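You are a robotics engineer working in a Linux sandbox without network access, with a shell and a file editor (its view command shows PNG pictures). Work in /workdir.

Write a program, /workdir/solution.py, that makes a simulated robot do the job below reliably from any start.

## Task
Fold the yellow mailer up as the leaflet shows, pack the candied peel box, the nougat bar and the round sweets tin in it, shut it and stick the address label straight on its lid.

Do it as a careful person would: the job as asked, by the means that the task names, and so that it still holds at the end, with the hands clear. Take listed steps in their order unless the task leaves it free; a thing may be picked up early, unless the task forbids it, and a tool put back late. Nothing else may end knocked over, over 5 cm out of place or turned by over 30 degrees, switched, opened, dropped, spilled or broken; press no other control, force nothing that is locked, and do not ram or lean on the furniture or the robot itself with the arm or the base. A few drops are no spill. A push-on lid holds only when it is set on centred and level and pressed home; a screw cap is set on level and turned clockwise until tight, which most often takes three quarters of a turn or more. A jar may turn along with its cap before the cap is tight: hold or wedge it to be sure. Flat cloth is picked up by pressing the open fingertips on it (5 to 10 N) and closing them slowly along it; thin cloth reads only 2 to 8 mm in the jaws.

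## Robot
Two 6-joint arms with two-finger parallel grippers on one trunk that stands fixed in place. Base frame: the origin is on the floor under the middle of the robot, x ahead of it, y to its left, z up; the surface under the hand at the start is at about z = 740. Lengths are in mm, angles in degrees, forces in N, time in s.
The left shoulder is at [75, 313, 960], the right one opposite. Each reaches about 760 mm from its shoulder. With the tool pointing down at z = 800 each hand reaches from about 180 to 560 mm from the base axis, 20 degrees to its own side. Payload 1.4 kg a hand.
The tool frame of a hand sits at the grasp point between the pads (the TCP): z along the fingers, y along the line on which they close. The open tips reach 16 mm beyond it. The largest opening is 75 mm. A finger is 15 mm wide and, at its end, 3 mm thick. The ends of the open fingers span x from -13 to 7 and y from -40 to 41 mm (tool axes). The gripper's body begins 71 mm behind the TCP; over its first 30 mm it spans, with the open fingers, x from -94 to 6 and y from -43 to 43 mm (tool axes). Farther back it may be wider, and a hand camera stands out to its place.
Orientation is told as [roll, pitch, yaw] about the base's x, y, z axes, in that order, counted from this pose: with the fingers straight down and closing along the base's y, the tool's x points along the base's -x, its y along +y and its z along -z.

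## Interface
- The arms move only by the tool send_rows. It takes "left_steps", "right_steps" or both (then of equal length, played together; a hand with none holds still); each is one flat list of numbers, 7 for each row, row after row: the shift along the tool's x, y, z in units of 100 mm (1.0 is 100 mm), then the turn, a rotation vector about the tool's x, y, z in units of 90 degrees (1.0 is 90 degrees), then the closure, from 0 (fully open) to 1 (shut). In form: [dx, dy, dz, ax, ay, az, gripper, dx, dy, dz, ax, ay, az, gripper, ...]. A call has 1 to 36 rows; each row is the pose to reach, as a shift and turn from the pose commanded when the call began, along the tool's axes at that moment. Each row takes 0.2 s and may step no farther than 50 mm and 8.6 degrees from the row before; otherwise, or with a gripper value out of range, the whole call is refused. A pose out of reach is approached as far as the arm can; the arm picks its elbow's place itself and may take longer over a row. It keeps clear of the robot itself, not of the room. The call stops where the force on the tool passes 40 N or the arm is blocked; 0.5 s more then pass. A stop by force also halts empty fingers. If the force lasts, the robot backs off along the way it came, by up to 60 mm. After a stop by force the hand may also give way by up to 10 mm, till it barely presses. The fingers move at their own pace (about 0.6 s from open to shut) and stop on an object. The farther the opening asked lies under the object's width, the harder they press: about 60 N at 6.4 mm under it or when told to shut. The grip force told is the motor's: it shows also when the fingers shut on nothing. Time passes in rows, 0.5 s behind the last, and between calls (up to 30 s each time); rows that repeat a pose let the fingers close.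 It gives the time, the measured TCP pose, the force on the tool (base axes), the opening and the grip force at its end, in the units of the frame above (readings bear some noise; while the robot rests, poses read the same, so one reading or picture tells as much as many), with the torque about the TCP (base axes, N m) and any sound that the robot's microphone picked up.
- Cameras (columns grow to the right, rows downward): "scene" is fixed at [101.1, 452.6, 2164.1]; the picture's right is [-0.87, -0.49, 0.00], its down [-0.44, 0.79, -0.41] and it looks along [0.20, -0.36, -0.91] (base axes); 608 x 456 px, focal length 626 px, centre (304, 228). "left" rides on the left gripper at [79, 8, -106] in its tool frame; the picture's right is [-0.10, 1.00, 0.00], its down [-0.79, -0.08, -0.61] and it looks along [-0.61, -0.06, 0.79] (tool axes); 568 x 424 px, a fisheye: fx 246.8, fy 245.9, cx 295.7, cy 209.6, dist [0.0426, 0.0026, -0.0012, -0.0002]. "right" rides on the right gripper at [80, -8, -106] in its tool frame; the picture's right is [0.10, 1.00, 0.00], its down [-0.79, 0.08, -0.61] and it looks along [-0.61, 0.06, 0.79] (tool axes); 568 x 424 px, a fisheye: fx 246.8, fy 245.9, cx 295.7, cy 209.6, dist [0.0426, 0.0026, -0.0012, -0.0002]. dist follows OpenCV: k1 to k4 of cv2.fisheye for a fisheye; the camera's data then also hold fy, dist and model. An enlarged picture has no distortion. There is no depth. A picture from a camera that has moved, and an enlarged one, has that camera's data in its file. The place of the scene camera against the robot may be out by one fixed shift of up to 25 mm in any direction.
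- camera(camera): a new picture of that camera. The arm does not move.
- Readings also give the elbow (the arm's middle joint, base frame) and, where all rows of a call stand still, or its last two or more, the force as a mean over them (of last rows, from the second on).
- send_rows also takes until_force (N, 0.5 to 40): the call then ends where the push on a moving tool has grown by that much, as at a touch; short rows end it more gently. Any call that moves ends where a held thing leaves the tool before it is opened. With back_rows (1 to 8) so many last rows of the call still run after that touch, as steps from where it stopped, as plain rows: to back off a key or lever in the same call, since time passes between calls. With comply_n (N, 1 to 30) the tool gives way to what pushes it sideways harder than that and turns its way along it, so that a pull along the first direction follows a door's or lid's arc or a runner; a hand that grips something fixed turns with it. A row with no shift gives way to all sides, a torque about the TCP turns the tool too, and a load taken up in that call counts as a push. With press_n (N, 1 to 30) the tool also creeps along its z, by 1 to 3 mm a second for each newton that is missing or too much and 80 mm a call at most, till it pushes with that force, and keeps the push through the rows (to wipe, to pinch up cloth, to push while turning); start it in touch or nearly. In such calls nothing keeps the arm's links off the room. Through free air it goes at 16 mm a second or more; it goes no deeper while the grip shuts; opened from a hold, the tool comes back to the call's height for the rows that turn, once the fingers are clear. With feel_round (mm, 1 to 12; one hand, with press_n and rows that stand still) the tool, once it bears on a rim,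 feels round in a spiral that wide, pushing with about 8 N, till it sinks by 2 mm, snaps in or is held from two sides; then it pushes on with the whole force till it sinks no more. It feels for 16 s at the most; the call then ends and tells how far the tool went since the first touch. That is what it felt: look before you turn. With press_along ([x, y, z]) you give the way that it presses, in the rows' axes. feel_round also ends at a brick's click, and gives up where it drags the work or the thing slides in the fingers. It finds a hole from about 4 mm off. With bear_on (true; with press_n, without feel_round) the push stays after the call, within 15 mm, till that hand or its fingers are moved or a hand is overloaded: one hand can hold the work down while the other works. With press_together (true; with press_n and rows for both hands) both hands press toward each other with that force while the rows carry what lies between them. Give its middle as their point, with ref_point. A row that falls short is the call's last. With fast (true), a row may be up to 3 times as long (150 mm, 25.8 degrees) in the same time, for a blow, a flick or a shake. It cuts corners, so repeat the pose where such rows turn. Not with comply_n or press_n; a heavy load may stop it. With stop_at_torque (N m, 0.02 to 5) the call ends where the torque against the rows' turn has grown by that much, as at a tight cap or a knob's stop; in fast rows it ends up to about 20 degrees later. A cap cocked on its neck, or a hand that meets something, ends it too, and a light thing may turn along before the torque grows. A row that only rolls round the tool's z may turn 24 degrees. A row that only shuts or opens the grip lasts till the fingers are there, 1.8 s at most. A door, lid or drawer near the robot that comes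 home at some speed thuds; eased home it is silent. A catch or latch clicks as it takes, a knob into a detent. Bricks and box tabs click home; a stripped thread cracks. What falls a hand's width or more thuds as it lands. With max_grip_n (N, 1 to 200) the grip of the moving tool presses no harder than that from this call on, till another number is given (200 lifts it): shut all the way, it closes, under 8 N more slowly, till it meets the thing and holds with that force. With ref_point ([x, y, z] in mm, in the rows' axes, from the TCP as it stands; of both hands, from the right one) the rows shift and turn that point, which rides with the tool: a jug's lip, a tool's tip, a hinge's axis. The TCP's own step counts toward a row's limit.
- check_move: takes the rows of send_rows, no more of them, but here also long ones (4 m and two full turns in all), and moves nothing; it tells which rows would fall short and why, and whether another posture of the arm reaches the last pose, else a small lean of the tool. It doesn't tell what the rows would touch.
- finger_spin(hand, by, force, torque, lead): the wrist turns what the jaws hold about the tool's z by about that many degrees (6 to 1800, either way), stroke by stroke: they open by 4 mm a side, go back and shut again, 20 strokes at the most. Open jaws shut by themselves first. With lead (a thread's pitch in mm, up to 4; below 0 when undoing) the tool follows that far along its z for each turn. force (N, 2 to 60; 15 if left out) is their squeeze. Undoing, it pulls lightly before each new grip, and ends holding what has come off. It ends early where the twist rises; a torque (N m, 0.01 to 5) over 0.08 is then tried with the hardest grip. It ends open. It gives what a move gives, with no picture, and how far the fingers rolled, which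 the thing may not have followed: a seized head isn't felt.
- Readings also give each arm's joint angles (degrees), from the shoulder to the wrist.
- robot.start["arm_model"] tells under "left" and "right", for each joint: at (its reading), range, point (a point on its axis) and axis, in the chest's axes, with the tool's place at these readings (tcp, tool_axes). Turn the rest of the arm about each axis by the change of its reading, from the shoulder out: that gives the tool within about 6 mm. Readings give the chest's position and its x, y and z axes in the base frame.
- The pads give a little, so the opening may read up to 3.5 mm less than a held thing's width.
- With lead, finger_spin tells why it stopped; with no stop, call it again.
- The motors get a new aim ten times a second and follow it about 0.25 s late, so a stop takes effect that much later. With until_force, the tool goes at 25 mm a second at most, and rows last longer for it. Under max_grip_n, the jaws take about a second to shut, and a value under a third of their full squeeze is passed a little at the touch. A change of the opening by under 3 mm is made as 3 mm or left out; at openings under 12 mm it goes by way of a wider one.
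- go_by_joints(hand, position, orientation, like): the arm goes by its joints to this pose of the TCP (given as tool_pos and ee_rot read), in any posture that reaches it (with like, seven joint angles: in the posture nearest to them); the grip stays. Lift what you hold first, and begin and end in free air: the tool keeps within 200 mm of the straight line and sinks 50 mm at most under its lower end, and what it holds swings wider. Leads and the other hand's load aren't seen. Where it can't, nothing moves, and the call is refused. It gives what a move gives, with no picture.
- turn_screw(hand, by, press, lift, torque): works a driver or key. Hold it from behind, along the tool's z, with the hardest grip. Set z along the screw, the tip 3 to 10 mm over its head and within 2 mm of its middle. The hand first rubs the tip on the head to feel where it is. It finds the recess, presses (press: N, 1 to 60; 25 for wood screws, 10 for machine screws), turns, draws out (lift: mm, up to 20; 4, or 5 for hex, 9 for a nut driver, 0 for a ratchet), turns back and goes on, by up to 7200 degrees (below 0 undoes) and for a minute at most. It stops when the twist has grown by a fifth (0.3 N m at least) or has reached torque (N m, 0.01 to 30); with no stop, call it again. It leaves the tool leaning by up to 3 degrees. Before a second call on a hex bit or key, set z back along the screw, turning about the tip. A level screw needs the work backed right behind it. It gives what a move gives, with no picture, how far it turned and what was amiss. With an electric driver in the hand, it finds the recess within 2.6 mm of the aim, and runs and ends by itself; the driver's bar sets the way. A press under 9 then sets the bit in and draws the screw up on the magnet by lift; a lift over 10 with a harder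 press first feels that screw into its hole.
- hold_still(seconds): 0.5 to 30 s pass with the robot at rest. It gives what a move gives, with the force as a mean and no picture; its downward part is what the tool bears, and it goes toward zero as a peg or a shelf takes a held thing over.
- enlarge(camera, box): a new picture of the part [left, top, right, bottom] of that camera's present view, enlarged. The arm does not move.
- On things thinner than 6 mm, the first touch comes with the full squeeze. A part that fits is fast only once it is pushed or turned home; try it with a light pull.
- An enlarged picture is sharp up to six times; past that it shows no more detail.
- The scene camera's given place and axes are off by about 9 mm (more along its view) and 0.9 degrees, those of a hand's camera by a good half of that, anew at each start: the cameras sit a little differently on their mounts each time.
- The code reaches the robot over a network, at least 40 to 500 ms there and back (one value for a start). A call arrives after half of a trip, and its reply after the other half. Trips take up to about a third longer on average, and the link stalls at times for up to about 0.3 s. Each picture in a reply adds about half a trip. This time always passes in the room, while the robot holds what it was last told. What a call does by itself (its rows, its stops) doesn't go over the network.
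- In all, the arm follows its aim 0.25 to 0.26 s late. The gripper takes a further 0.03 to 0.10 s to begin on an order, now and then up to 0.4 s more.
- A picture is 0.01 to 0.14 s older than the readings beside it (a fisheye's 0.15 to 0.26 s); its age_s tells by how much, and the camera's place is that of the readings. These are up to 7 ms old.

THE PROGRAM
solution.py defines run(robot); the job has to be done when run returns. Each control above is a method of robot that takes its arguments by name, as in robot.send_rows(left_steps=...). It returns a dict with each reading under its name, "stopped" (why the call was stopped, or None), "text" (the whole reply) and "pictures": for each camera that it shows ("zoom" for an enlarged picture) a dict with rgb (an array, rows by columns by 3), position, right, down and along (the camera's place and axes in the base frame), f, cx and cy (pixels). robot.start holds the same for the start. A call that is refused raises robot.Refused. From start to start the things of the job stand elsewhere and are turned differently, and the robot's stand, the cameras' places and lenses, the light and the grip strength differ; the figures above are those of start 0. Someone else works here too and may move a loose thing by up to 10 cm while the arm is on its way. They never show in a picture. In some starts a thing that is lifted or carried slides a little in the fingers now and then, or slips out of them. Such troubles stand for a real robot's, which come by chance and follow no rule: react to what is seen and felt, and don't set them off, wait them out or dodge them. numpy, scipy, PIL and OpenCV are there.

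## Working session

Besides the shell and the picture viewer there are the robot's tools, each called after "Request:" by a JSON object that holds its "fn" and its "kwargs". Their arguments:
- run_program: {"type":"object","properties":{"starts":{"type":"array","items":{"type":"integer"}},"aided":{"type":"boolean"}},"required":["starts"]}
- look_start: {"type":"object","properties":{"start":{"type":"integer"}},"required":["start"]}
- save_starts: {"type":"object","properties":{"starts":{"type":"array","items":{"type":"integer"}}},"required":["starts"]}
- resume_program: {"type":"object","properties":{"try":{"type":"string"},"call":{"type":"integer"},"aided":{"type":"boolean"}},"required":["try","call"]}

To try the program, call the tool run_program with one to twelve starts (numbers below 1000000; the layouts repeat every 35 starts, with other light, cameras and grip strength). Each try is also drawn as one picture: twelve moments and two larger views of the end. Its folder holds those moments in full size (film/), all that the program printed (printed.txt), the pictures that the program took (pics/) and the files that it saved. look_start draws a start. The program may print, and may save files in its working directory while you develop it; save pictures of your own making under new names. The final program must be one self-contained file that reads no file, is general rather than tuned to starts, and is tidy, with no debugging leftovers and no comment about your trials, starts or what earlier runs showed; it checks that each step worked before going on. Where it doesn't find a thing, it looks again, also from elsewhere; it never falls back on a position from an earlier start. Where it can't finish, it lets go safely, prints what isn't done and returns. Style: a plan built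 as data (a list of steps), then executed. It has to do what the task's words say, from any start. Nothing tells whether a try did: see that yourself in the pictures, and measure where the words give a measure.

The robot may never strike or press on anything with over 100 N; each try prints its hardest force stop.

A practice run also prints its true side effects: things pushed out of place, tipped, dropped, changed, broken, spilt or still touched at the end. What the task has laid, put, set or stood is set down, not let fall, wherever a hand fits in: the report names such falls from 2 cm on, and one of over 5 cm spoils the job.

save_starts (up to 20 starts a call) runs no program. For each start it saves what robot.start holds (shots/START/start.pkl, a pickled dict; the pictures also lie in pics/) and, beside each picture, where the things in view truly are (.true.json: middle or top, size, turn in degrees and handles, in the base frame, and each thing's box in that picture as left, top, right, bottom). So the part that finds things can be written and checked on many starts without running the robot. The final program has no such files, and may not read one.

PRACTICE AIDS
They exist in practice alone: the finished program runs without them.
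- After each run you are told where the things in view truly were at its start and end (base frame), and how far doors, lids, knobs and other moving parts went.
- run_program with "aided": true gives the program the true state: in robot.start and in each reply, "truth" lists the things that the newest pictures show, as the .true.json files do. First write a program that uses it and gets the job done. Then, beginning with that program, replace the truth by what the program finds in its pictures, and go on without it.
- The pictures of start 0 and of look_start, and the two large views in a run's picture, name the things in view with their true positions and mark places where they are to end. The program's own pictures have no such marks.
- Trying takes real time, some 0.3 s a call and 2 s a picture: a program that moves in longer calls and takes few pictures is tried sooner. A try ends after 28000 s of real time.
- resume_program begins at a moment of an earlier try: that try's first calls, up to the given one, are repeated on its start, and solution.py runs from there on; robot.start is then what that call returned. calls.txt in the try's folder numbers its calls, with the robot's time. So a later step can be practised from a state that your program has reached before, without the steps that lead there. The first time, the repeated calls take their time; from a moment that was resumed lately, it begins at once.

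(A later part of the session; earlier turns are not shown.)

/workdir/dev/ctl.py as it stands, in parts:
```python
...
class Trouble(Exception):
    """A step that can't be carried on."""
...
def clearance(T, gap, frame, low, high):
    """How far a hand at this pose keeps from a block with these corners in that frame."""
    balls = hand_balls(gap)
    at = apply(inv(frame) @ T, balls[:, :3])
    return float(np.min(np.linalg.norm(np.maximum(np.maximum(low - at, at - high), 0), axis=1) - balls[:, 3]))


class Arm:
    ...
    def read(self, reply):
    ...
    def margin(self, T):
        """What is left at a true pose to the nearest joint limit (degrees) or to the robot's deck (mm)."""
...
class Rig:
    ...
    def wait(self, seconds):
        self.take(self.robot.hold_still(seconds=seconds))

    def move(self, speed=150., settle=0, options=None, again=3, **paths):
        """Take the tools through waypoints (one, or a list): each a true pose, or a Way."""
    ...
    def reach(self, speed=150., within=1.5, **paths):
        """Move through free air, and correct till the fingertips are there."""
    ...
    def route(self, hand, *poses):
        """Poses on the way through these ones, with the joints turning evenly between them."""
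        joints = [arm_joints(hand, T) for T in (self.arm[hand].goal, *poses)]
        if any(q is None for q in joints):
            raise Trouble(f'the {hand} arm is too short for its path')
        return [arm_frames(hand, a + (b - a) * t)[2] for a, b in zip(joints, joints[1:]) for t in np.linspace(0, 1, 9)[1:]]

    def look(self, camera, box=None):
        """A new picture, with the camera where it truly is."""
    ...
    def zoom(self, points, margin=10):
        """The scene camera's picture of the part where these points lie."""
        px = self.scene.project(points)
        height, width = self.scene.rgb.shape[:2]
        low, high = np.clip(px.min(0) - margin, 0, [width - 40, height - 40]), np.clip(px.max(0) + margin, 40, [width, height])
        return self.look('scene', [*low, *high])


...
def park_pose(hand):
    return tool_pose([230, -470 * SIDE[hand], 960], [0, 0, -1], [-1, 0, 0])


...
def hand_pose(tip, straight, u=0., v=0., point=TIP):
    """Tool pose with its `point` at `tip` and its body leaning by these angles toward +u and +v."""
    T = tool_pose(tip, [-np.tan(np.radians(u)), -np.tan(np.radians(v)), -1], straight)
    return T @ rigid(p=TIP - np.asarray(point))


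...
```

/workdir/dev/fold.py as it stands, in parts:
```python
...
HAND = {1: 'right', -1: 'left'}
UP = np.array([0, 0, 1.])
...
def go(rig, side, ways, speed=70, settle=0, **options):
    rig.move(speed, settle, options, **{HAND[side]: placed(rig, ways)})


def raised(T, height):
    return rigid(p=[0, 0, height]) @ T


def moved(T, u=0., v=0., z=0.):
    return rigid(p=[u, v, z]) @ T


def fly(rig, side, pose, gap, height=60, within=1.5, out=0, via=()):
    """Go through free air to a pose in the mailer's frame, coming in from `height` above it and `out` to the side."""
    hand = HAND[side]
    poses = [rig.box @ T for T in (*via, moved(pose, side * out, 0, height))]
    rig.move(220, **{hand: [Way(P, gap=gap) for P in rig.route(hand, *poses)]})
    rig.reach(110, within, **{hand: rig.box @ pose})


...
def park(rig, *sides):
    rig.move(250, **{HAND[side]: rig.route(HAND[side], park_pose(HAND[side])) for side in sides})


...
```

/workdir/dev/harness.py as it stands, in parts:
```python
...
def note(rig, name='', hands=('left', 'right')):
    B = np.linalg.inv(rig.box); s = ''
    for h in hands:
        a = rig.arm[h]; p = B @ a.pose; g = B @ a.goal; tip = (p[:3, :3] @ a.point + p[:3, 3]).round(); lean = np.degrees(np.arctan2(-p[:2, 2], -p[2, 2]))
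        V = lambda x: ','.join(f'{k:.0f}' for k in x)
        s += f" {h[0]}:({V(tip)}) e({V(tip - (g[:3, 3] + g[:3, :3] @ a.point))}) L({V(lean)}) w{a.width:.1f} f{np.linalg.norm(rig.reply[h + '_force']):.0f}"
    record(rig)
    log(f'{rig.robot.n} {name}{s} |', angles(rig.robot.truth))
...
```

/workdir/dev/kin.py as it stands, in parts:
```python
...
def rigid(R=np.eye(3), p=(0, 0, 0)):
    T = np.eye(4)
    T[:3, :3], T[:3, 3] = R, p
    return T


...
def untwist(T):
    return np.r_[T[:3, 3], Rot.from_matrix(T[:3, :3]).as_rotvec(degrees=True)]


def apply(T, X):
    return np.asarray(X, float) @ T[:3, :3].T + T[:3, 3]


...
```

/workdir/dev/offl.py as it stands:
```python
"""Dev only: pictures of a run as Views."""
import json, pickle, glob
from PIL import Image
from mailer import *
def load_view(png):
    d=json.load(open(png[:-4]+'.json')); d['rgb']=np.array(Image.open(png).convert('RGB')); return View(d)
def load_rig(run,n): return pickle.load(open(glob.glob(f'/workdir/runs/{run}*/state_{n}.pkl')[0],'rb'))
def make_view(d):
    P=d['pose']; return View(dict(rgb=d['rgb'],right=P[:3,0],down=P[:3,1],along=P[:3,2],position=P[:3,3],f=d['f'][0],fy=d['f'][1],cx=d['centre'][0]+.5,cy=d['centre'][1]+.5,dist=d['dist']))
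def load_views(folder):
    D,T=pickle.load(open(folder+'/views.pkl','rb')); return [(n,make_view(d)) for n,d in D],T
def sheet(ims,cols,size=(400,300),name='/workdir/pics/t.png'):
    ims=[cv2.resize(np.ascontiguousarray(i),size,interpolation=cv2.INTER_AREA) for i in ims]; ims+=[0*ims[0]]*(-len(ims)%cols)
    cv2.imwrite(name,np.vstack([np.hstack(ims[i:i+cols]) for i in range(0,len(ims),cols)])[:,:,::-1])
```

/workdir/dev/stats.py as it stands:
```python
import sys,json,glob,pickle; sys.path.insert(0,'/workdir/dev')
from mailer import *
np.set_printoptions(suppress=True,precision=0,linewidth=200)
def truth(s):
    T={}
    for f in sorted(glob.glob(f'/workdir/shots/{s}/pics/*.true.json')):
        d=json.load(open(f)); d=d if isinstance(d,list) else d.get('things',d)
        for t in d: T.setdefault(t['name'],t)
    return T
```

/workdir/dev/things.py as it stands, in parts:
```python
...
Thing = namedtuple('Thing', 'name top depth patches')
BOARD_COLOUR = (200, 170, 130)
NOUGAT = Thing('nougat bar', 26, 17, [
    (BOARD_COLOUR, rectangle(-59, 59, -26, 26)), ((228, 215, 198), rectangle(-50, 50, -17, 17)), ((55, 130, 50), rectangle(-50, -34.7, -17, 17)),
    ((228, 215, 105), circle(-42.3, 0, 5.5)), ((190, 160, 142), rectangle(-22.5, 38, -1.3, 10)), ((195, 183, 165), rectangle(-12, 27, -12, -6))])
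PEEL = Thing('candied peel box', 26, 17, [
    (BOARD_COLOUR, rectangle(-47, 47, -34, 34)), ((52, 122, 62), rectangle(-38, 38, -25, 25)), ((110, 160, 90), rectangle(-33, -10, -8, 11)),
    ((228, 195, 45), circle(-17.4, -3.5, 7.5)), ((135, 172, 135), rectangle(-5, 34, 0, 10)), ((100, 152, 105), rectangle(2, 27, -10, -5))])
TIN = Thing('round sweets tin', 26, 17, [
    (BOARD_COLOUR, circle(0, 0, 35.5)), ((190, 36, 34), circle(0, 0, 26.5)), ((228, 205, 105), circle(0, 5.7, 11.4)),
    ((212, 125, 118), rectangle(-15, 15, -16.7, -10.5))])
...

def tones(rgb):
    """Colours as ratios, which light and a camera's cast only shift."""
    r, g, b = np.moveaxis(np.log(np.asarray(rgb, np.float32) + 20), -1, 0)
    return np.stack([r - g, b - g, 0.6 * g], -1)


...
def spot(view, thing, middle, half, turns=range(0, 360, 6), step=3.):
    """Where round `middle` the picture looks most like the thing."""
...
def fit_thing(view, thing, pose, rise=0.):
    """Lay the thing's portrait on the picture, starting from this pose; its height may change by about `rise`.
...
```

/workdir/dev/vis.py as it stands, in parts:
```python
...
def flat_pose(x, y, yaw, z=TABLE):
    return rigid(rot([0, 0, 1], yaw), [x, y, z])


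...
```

View /workdir/start0/pics/000_scene.png

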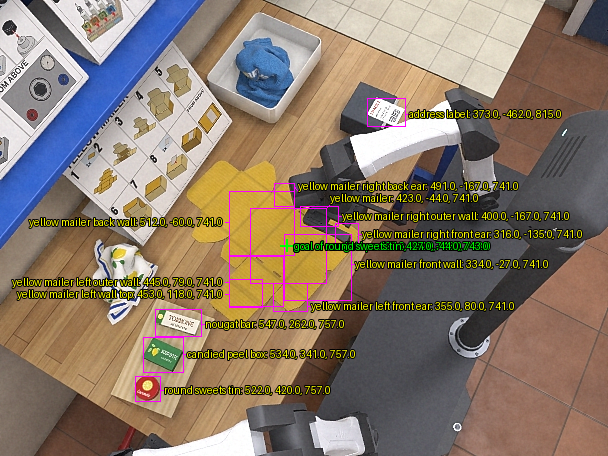

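```bash
cd /workdir; cat > /tmp/a.py <<'E'
import sys; sys.path.insert(0,'/workdir/dev')
from stats import *
T=truth(0)
for k,t in T.items(): print(k,{a:b for a,b in t.items() if a not in('name','box')})
for s in range(20):
    T=truth(s); f=lambda n: (lambda t: f"({t['centre'][0]:.0f},{t['centre'][1]:.0f},{t.get('yaw',0):.0f})" if t and 'centre' in t else '-')(T.get(n))
    print(s,*[n.split()[-1]+f(n) for n in T if 'mailer ' not in n and 'centre' in T[n]])
E
python3 /tmp/a.py | cut -c1-330
```

```text
yellow mailer {'centre': [423.0, -44.0, 741.0], 'size': [176.0, 108.0, 3.0], 'yaw': -100.0, 'tilt': 0, 'foot_top_z': [740.0, 743.0]}
candied peel box {'centre': [534.0, 341.0, 757.0], 'size': [76.0, 50.0, 17.0], 'yaw': -175.0, 'tilt': 0, 'foot_top_z': [749.0, 766.0]}
yellow mailer inside {'top': [427.0, -44.0, 743.0], 'size': [132.0, 81.0], 'yaw': -100.0}
nougat bar {'centre': [547.0, 262.0, 757.0], 'size': [100.0, 34.0, 17.0], 'yaw': -168.0, 'tilt': 0, 'foot_top_z': [749.0, 766.0]}
round sweets tin {'centre': [522.0, 420.0, 757.0], 'size': [53.0, 53.0, 17.0], 'yaw': -171.0, 'tilt': 0, 'foot_top_z': [749.0, 766.0]}
address label {'centre': [373.0, -462.0, 815.0], 'size': [60.0, 80.0, 0.0], 'yaw': -88.0, 'tilt': 0, 'foot_top_z': [814.0, 816.0]}
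yellow mailer front wall {'centre': [334.0, -27.0, 741.0], 'moves': 'turns', 'axis': [0.18, 0.98, 0.0], 'pivot': [370.0, -34.0, 741.0], 'now': 0.0, 'shut_open': [90.0, 0.0]}
yellow mailer right front ear {'centre': [316.0, -135.0, 741.0], 'handles': [[316.0, -153.0, 741.0]], 'moves': 'turns', 'axis': [-0.98, 0.18, 0.0], 'pivot': [318.0, -111.0, 741.0], 'now': -0.0, 'shut_open': [90.0, 0.0]}
yellow mailer right outer wall {'centre': [400.0, -167.0, 741.0], 'moves': 'turns', 'axis': [-0.98, 0.18, 0.0], 'pivot': [407.0, -130.0, 741.0], 'now': -0.0, 'shut_open': [90.0, 0.0]}
yellow mailer left front ear {'centre': [355.0, 80.0, 741.0], 'handles': [[362.0, 97.0, 741.0]], 'moves': 'turns', 'axis': [0.98, -0.18, 0.0], 'pivot': [348.0, 56.0, 741.0], 'now': -0.0, 'shut_open': [90.0, 0.0]}
yellow mailer right wall top {'centre': [393.0, -206.0, 741.0], 'moves': 'turns', 'axis': [-0.98, 0.18, 0.0], 'pivot': [394.0, -202.0, 741.0], 'now': 0.0, 'shut_open': [90.0, 0.0]}
yellow mailer right inner wall {'centre': [386.0, -244.0, 741.0], 'handles': [[381.0, -272.0, 741.0]], 'moves': 'turns', 'axis': [-0.98, 0.18, 0.0], 'pivot': [392.0, -209.0, 741.0], 'now': 0.0, 'shut_open': [90.0, 0.0]}
yellow mailer left outer wall {'centre': [445.0, 79.0, 741.0], 'moves': 'turns', 'axis': [0.98, -0.18, 0.0], 'pivot': [439.0, 43.0, 741.0], 'now': -0.0, 'shut_open': [90.0, 0.0]}
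yellow mailer right back ear {'centre': [491.0, -167.0, 741.0], 'handles': [[484.0, -184.0, 741.0]], 'moves': 'turns', 'axis': [-0.98, 0.18, 0.0], 'pivot': [497.0, -144.0, 741.0], 'now': 0.0, 'shut_open': [90.0, 0.0]}
yellow mailer back wall {'centre': [512.0, -60.0, 741.0], 'moves': 'turns', 'axis': [-0.18, -0.98, 0.0], 'pivot': [476.0, -53.0, 741.0], 'now': -0.0, 'shut_open': [90.0, 0.0]}
yellow mailer left wall top {'centre': [453.0, 118.0, 741.0], 'moves': 'turns', 'axis': [0.98, -0.18, 0.0], 'pivot': [452.0, 115.0, 741.0], 'now': 0.0, 'shut_open': [90.0, 0.0]}
0 mailer(423,-44,-100) box(534,341,-175) bar(547,262,-168) tin(522,420,-171) label(373,-462,-88)
1 mailer(364,-58,-70) box(401,362,-128) bar(467,317,-121) tin(335,407,-124) label(409,-397,-105)
2 mailer(426,-100,-74) box(516,342,-22) bar(540,419,-15) tin(492,266,-18) label(364,-429,-81)
3 mailer(444,-46,-58) box(415,360,104) bar(339,335,111) tin(491,385,108) label(469,-386,-90) board(415,360,108) feeder(512,-386,-90)
4 mailer(312,138,-106) box(298,523,-96) bar(378,520,-89) tin(218,526,-92) label(332,-235,-85) board(298,523,-92) feeder(375,-231,-85)
5 mailer(391,70,-109) box(471,428,-23) bar(496,504,-16) tin(446,352,-19) label(383,-334,-84)
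6 mailer(356,56,-71) box(445,373,95) bar(366,359,102) tin(524,386,99) label(416,-367,-83) board(445,373,99)
7 mailer(415,-40,-110) box(424,333,-99) bar(504,326,-92) tin(344,341,-95) label(446,-431,-78) feeder(488,-422,-78) board(424,333,-95)
8 mailer(415,-6,-105) box(537,341,-136) bar(596,287,-129) tin(478,395,-132) label(448,-449,-55) feeder(483,-425,-55) board(537,341,-132)
9 mailer(435,34,-83) box(438,418,-110) bar(515,396,-103) tin(361,440,-106) label(381,-294,-79) feeder(423,-286,-79) board(438,418,-106)
10 mailer(404,-48,-58) box(423,312,-164) bar(449,236,-157) tin(396,387,-160) label(345,-496,-62)
11 mailer(340,60,-68) box(425,488,107) bar(350,459,114) tin(500,516,111) label(335,-306,-115)
12 mailer(369,-47,-120) box(438,334,175) bar(436,254,-178) tin(440,414,179) label(327,-414,-68) board(438,334,179)
13 mailer(372,76,-75) box(433,459,-62) bar(501,502,-55) tin(365,417,-58) label(346,-302,-90) feeder(389,-302,-90) board(433,459,-58) t-shirt(691,-301,0) basket(688,-310,-90)
14 mailer(435,-54,-87) box(536,330,-19) bar(556,408,-12) tin(516,253,-15) label(438,-421,-90)
15 mailer(365,0,-78) box(430,344,8) bar(414,422,15) tin(446,266,12) label(343,-397,-119) board(430,344,12)
16 mailer(357,28,-124) box(391,392,-80) bar(469,412,-73) tin(314,373,-76) label(276,-376,-100) board(391,392,-76)
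17 mailer(339,13,-68) box(352,367,-109) bar(430,346,-102) tin(275,388,-105) label(287,-336,-120) board(352,367,-105)
18 mailer(387,-3,-113) box(334,364,102) bar(257,342,109) tin(411,386,106) label(371,-424,-82) feeder(413,-418,-82) board(334,364,106)
19 mailer(382,-4,-62) box(371,425,115) bar(301,386,122) tin(441,464,119) label(437,-338,-95) feeder(480,-342,-95) board(371,425,119)
```

```bash
cd /workdir; cp -r dev dev_ctx9_backup; cat > dev/goods.py <<'E'
from lid import *
from things import *

LIKE = 0.58        # the likeness from which on a thing counts as seen


def swung(hand, angle, reach=0., lean=0.):
    """The parking pose, turned outward round the shoulder."""
    shoulder = np.array([60, -300 * SIDE[hand], 0])
    T = hand_pose(apply(park_pose(hand), TIP) + [reach, 0, 20] - shoulder, [-1, 0, 0], -lean)
    return rigid(rot(UP, -SIDE[hand] * angle), shoulder) @ T


def around(middle, half, z):
    return [(middle[0] + a * half, middle[1] + b * half, z) for a in (-1, 1) for b in (-1, 1)]


def look_closely(rig, thing, pose):
    return fit_thing(rig.zoom(around(pose[:2, 3], max(np.abs(thing.patches[0][1]).max(), 75) + 15, pose[2, 3])), thing, pose)


def find(rig, thing, side):
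    """The pose of a thing's top on this side of the table. Where it isn't seen, the arm there moves out of the way, and at last looks itself."""
    hand, middle = HAND[side], (430, -350 * side)
    for camera, pose in [('scene', swung(hand, 35)), ('scene', swung(hand, -65)), (hand, swung(hand, -30, 70, 15)), (hand, swung(hand, 10, 70, 15))]:
        rig.move(250, 3, **{hand: rig.route(hand, pose)})
        view = rig.zoom(around(middle, 260, TABLE), 0) if camera == 'scene' else rig.look(hand)
        pose, likeness = fit_thing(view, thing, spot(view, thing, middle, 350))
        if camera == 'scene' and likeness > LIKE - 0.15:
            pose, likeness = look_closely(rig, thing, pose)
        note_thing(rig, f'find {camera}', thing, pose, likeness)
        if likeness > LIKE:
            return pose
    raise Trouble(f'the {thing.name} is not to be seen')


# How a thing is packed: its width in the jaws, the turns at which they fit on it, how far from its middle they take it, and where
# its foot goes in the mailer.
Good = namedtuple('Good', 'thing width turns ahead place')
SWEETS_TIN = Good(TIN, 53, range(0, 360, 15), 0, flat_pose(35, -5, -90, CARD + 3) @ rigid(rot([1, 0, 0], 8)))
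PEEL_BOX = Good(PEEL, 50, (0, 180), 7, flat_pose(-28, 2, -90, CARD) @ rigid(rot([1, 0, 0], -2)))
NOUGAT_BAR = Good(NOUGAT, 34, (0, 180), 0, flat_pose(3, -5, 180, CARD + 17))


def holding_pose(good, z=0.):
    """The hand on a thing that is `z` above where it stands; it leans so that its fingers go into the mailer."""
    return hand_pose([good.ahead, 0, 6.5 + z], [1, 0, 0], 28)


def beside_mailer(good):
    """Where the hand passes on its way to and from the open mailer, clear of the lid's wing."""
    T = good.place @ holding_pose(good)
    return moved(T, *(np.array([-215, -20, 115]) - apply(T, TIP)))


def in_mailer(rig, pose):
    return bool(np.all(np.abs(apply(inv(rig.mailer.pose), pose[:3, 3])[:2]) < [66, 42]))


def holds(rig, good):
    return abs(rig.arm['left'].width - good.width + 1) < 5


def pick_up(rig, good, pose):
    """Look at a thing from above, feel for what it stands on, and lift it; tells whether the jaws have it."""
    arm, thing, gap = rig.arm['left'], good.thing, min(good.width + 22, OPEN)
    foot = lambda turn: pose @ flat_pose(0, 0, turn, -thing.depth)

    def spare(turn):
        poses = [foot(turn) @ holding_pose(good, z) for z in (0, 100)]
        free = min(min(arm.margin(T), clearance(T, gap, rig.mailer.pose, (-140, -56, 0), (140, 60, 245))) for T in poses)
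        return min(free, 22) - 4 * foot(turn)[0, 0]
    turn = max(good.turns, key=spare)
    rig.box, arm.point = foot(turn), TIP
    fly(rig, -1, holding_pose(good, 60), gap, 40, 3)
    rig.wait(0.5)
    view, yaw = rig.look('left'), int(untwist(pose)[5])
    pose, likeness = fit_thing(view, thing, spot(view, thing, pose[:2, 3], 90, range(yaw - 12, yaw + 13, 6)), 6)
    note_thing(rig, 'hover', thing, pose, likeness)
    if likeness > LIKE:
        rig.box = foot(turn)
        rig.reach(70, 1.5, left=[rig.box @ holding_pose(good, z) for z in (40, 24)])
        go(rig, -1, [Way(holding_pose(good, -4), -3 * UP)], 30, 3)
        height = apply(inv(rig.box), arm.tip)[2] - 3
        note(rig, 'down', ['left'])
        if height < 13:
            rig.box = raised(rig.box, height)
            go(rig, -1, [holding_pose(good)], 30, 2)
            go(rig, -1, [Way(holding_pose(good), gap=0)], 30, 6, max_grip_n=5)
            note(rig, 'shut', ['left'])
            if not holds(rig, good):
                go(rig, -1, [Way(holding_pose(good), gap=OPEN)], 30, 3)
    go(rig, -1, [holding_pose(good, 30), holding_pose(good, 100)], 80)
    return arm.gap == 0 and holds(rig, good)


def put_in(rig, good):
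    """Carry a thing over the mailer's wall, set it down inside and let go."""
    arm = rig.arm['left']
    at = lambda z, v=0.: moved(good.place @ holding_pose(good), 0, v, z)
    high = 98 - good.place[2, 3]
    rig.box = rig.mailer.pose
    rig.move(160, left=rig.route('left', rig.box @ beside_mailer(good)))
    if holds(rig, good):
        see(rig)
        rig.reach(110, 1.5, left=[rig.box @ T for T in (at(high + 8, -12), at(high - 8, -3))])
        note(rig, 'over', ['left'])
        if holds(rig, good):
            go(rig, -1, [at(14)], 55, 1)
            go(rig, -1, [Way(at(-1), -2 * UP)], 25, 3)
            note(rig, 'set', ['left'])
            sunk = np.clip((inv(rig.box) @ arm.pose - at(0))[2, 3], -4, 20)
            go(rig, -1, [at(sunk)], 25)
            go(rig, -1, [Way(at(sunk), gap=good.width + 7)], 25, 4)
            note(rig, 'open', ['left'])
            go(rig, -1, [at(30 + sunk)], 35, max_grip_n=200)
        go(rig, -1, [at(high - 8, -3), at(high + 8, -12), beside_mailer(good)], 110)
    go(rig, -1, [Way(beside_mailer(good), gap=OPEN)])


def pack(rig, good):
    pose = find(rig, good.thing, -1)
    if in_mailer(rig, pose):
        return True
    if not pick_up(rig, good, pose):
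        return False
    put_in(rig, good)
    park(rig, -1)
    see(rig)
    thing = lying_on(good.thing, CARD_COLOUR)
    pose, likeness = look_closely(rig, thing, rig.box @ flat_pose(*good.place[:2, 3], untwist(good.place)[5] , good.place[2, 3] + thing.depth))
    view = rig.zoom(around(rig.box[:2, 3], 100, TABLE + 20))
    pose, likeness = fit_thing(view, thing, spot(view, thing._replace(top=good.place[2, 3] + thing.depth), rig.box[:2, 3], 100))
    note_thing(rig, 'packed', thing, pose, likeness)
    return likeness > LIKE - 0.15 and in_mailer(rig, pose)
E
python3 - <<'E'
import re
p='/workdir/dev/goods.py'; s=open(p).read()
s=s.replace("""    pose, likeness = look_closely(rig, thing, rig.box @ flat_pose(*good.place[:2, 3], untwist(good.place)[5] , good.place[2, 3] + thing.depth))
""","")
open(p,'w').write(s)
p='/workdir/dev/things.py'; s=open(p).read()
s=s.replace("BOARD_COLOUR = (200, 170, 130)\n","BOARD_COLOUR, CARD_COLOUR = (200, 170, 130), (185, 145, 45)\n")
s=s.replace('''def tones(rgb):''','''def lying_on(thing, colour):
    outline = thing.patches[1][1]
    return thing._replace(patches=[(colour, outline * (1 + 5 / np.abs(outline).max(0))), *thing.patches[1:]])


def tones(rgb):''')
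open(p,'w').write(s)
E
cat > /tmp/a.py <<'E'
import sys; sys.path.insert(0,'/workdir/dev')
from offl import *
import glob
fs=sorted(glob.glob('/workdir/runs/050_start14/pics/*zoom*.png')); print(fs[-3:])
v=load_view(fs[0]); print(np.median(v.rgb[v.yellow>np.percentile(v.yellow,85)],0))
fs2=sorted(glob.glob('/workdir/runs/042_start14/*.png')); print(fs2)
sheet([load_view(fs[0]).rgb,load_view(fs[-2]).rgb,cv2.imread(fs2[-1])[:,:608,::-1]],3,(500,375))
E
python3 /tmp/a.py
```

```text
['/workdir/runs/050_start14/pics/476_zoom.png', '/workdir/runs/050_start14/pics/492_zoom.png', '/workdir/runs/050_start14/pics/493_zoom.png']
[161. 130.  92.]
['/workdir/runs/042_start14/film.png', '/workdir/runs/042_start14/snap_0247.png']
```

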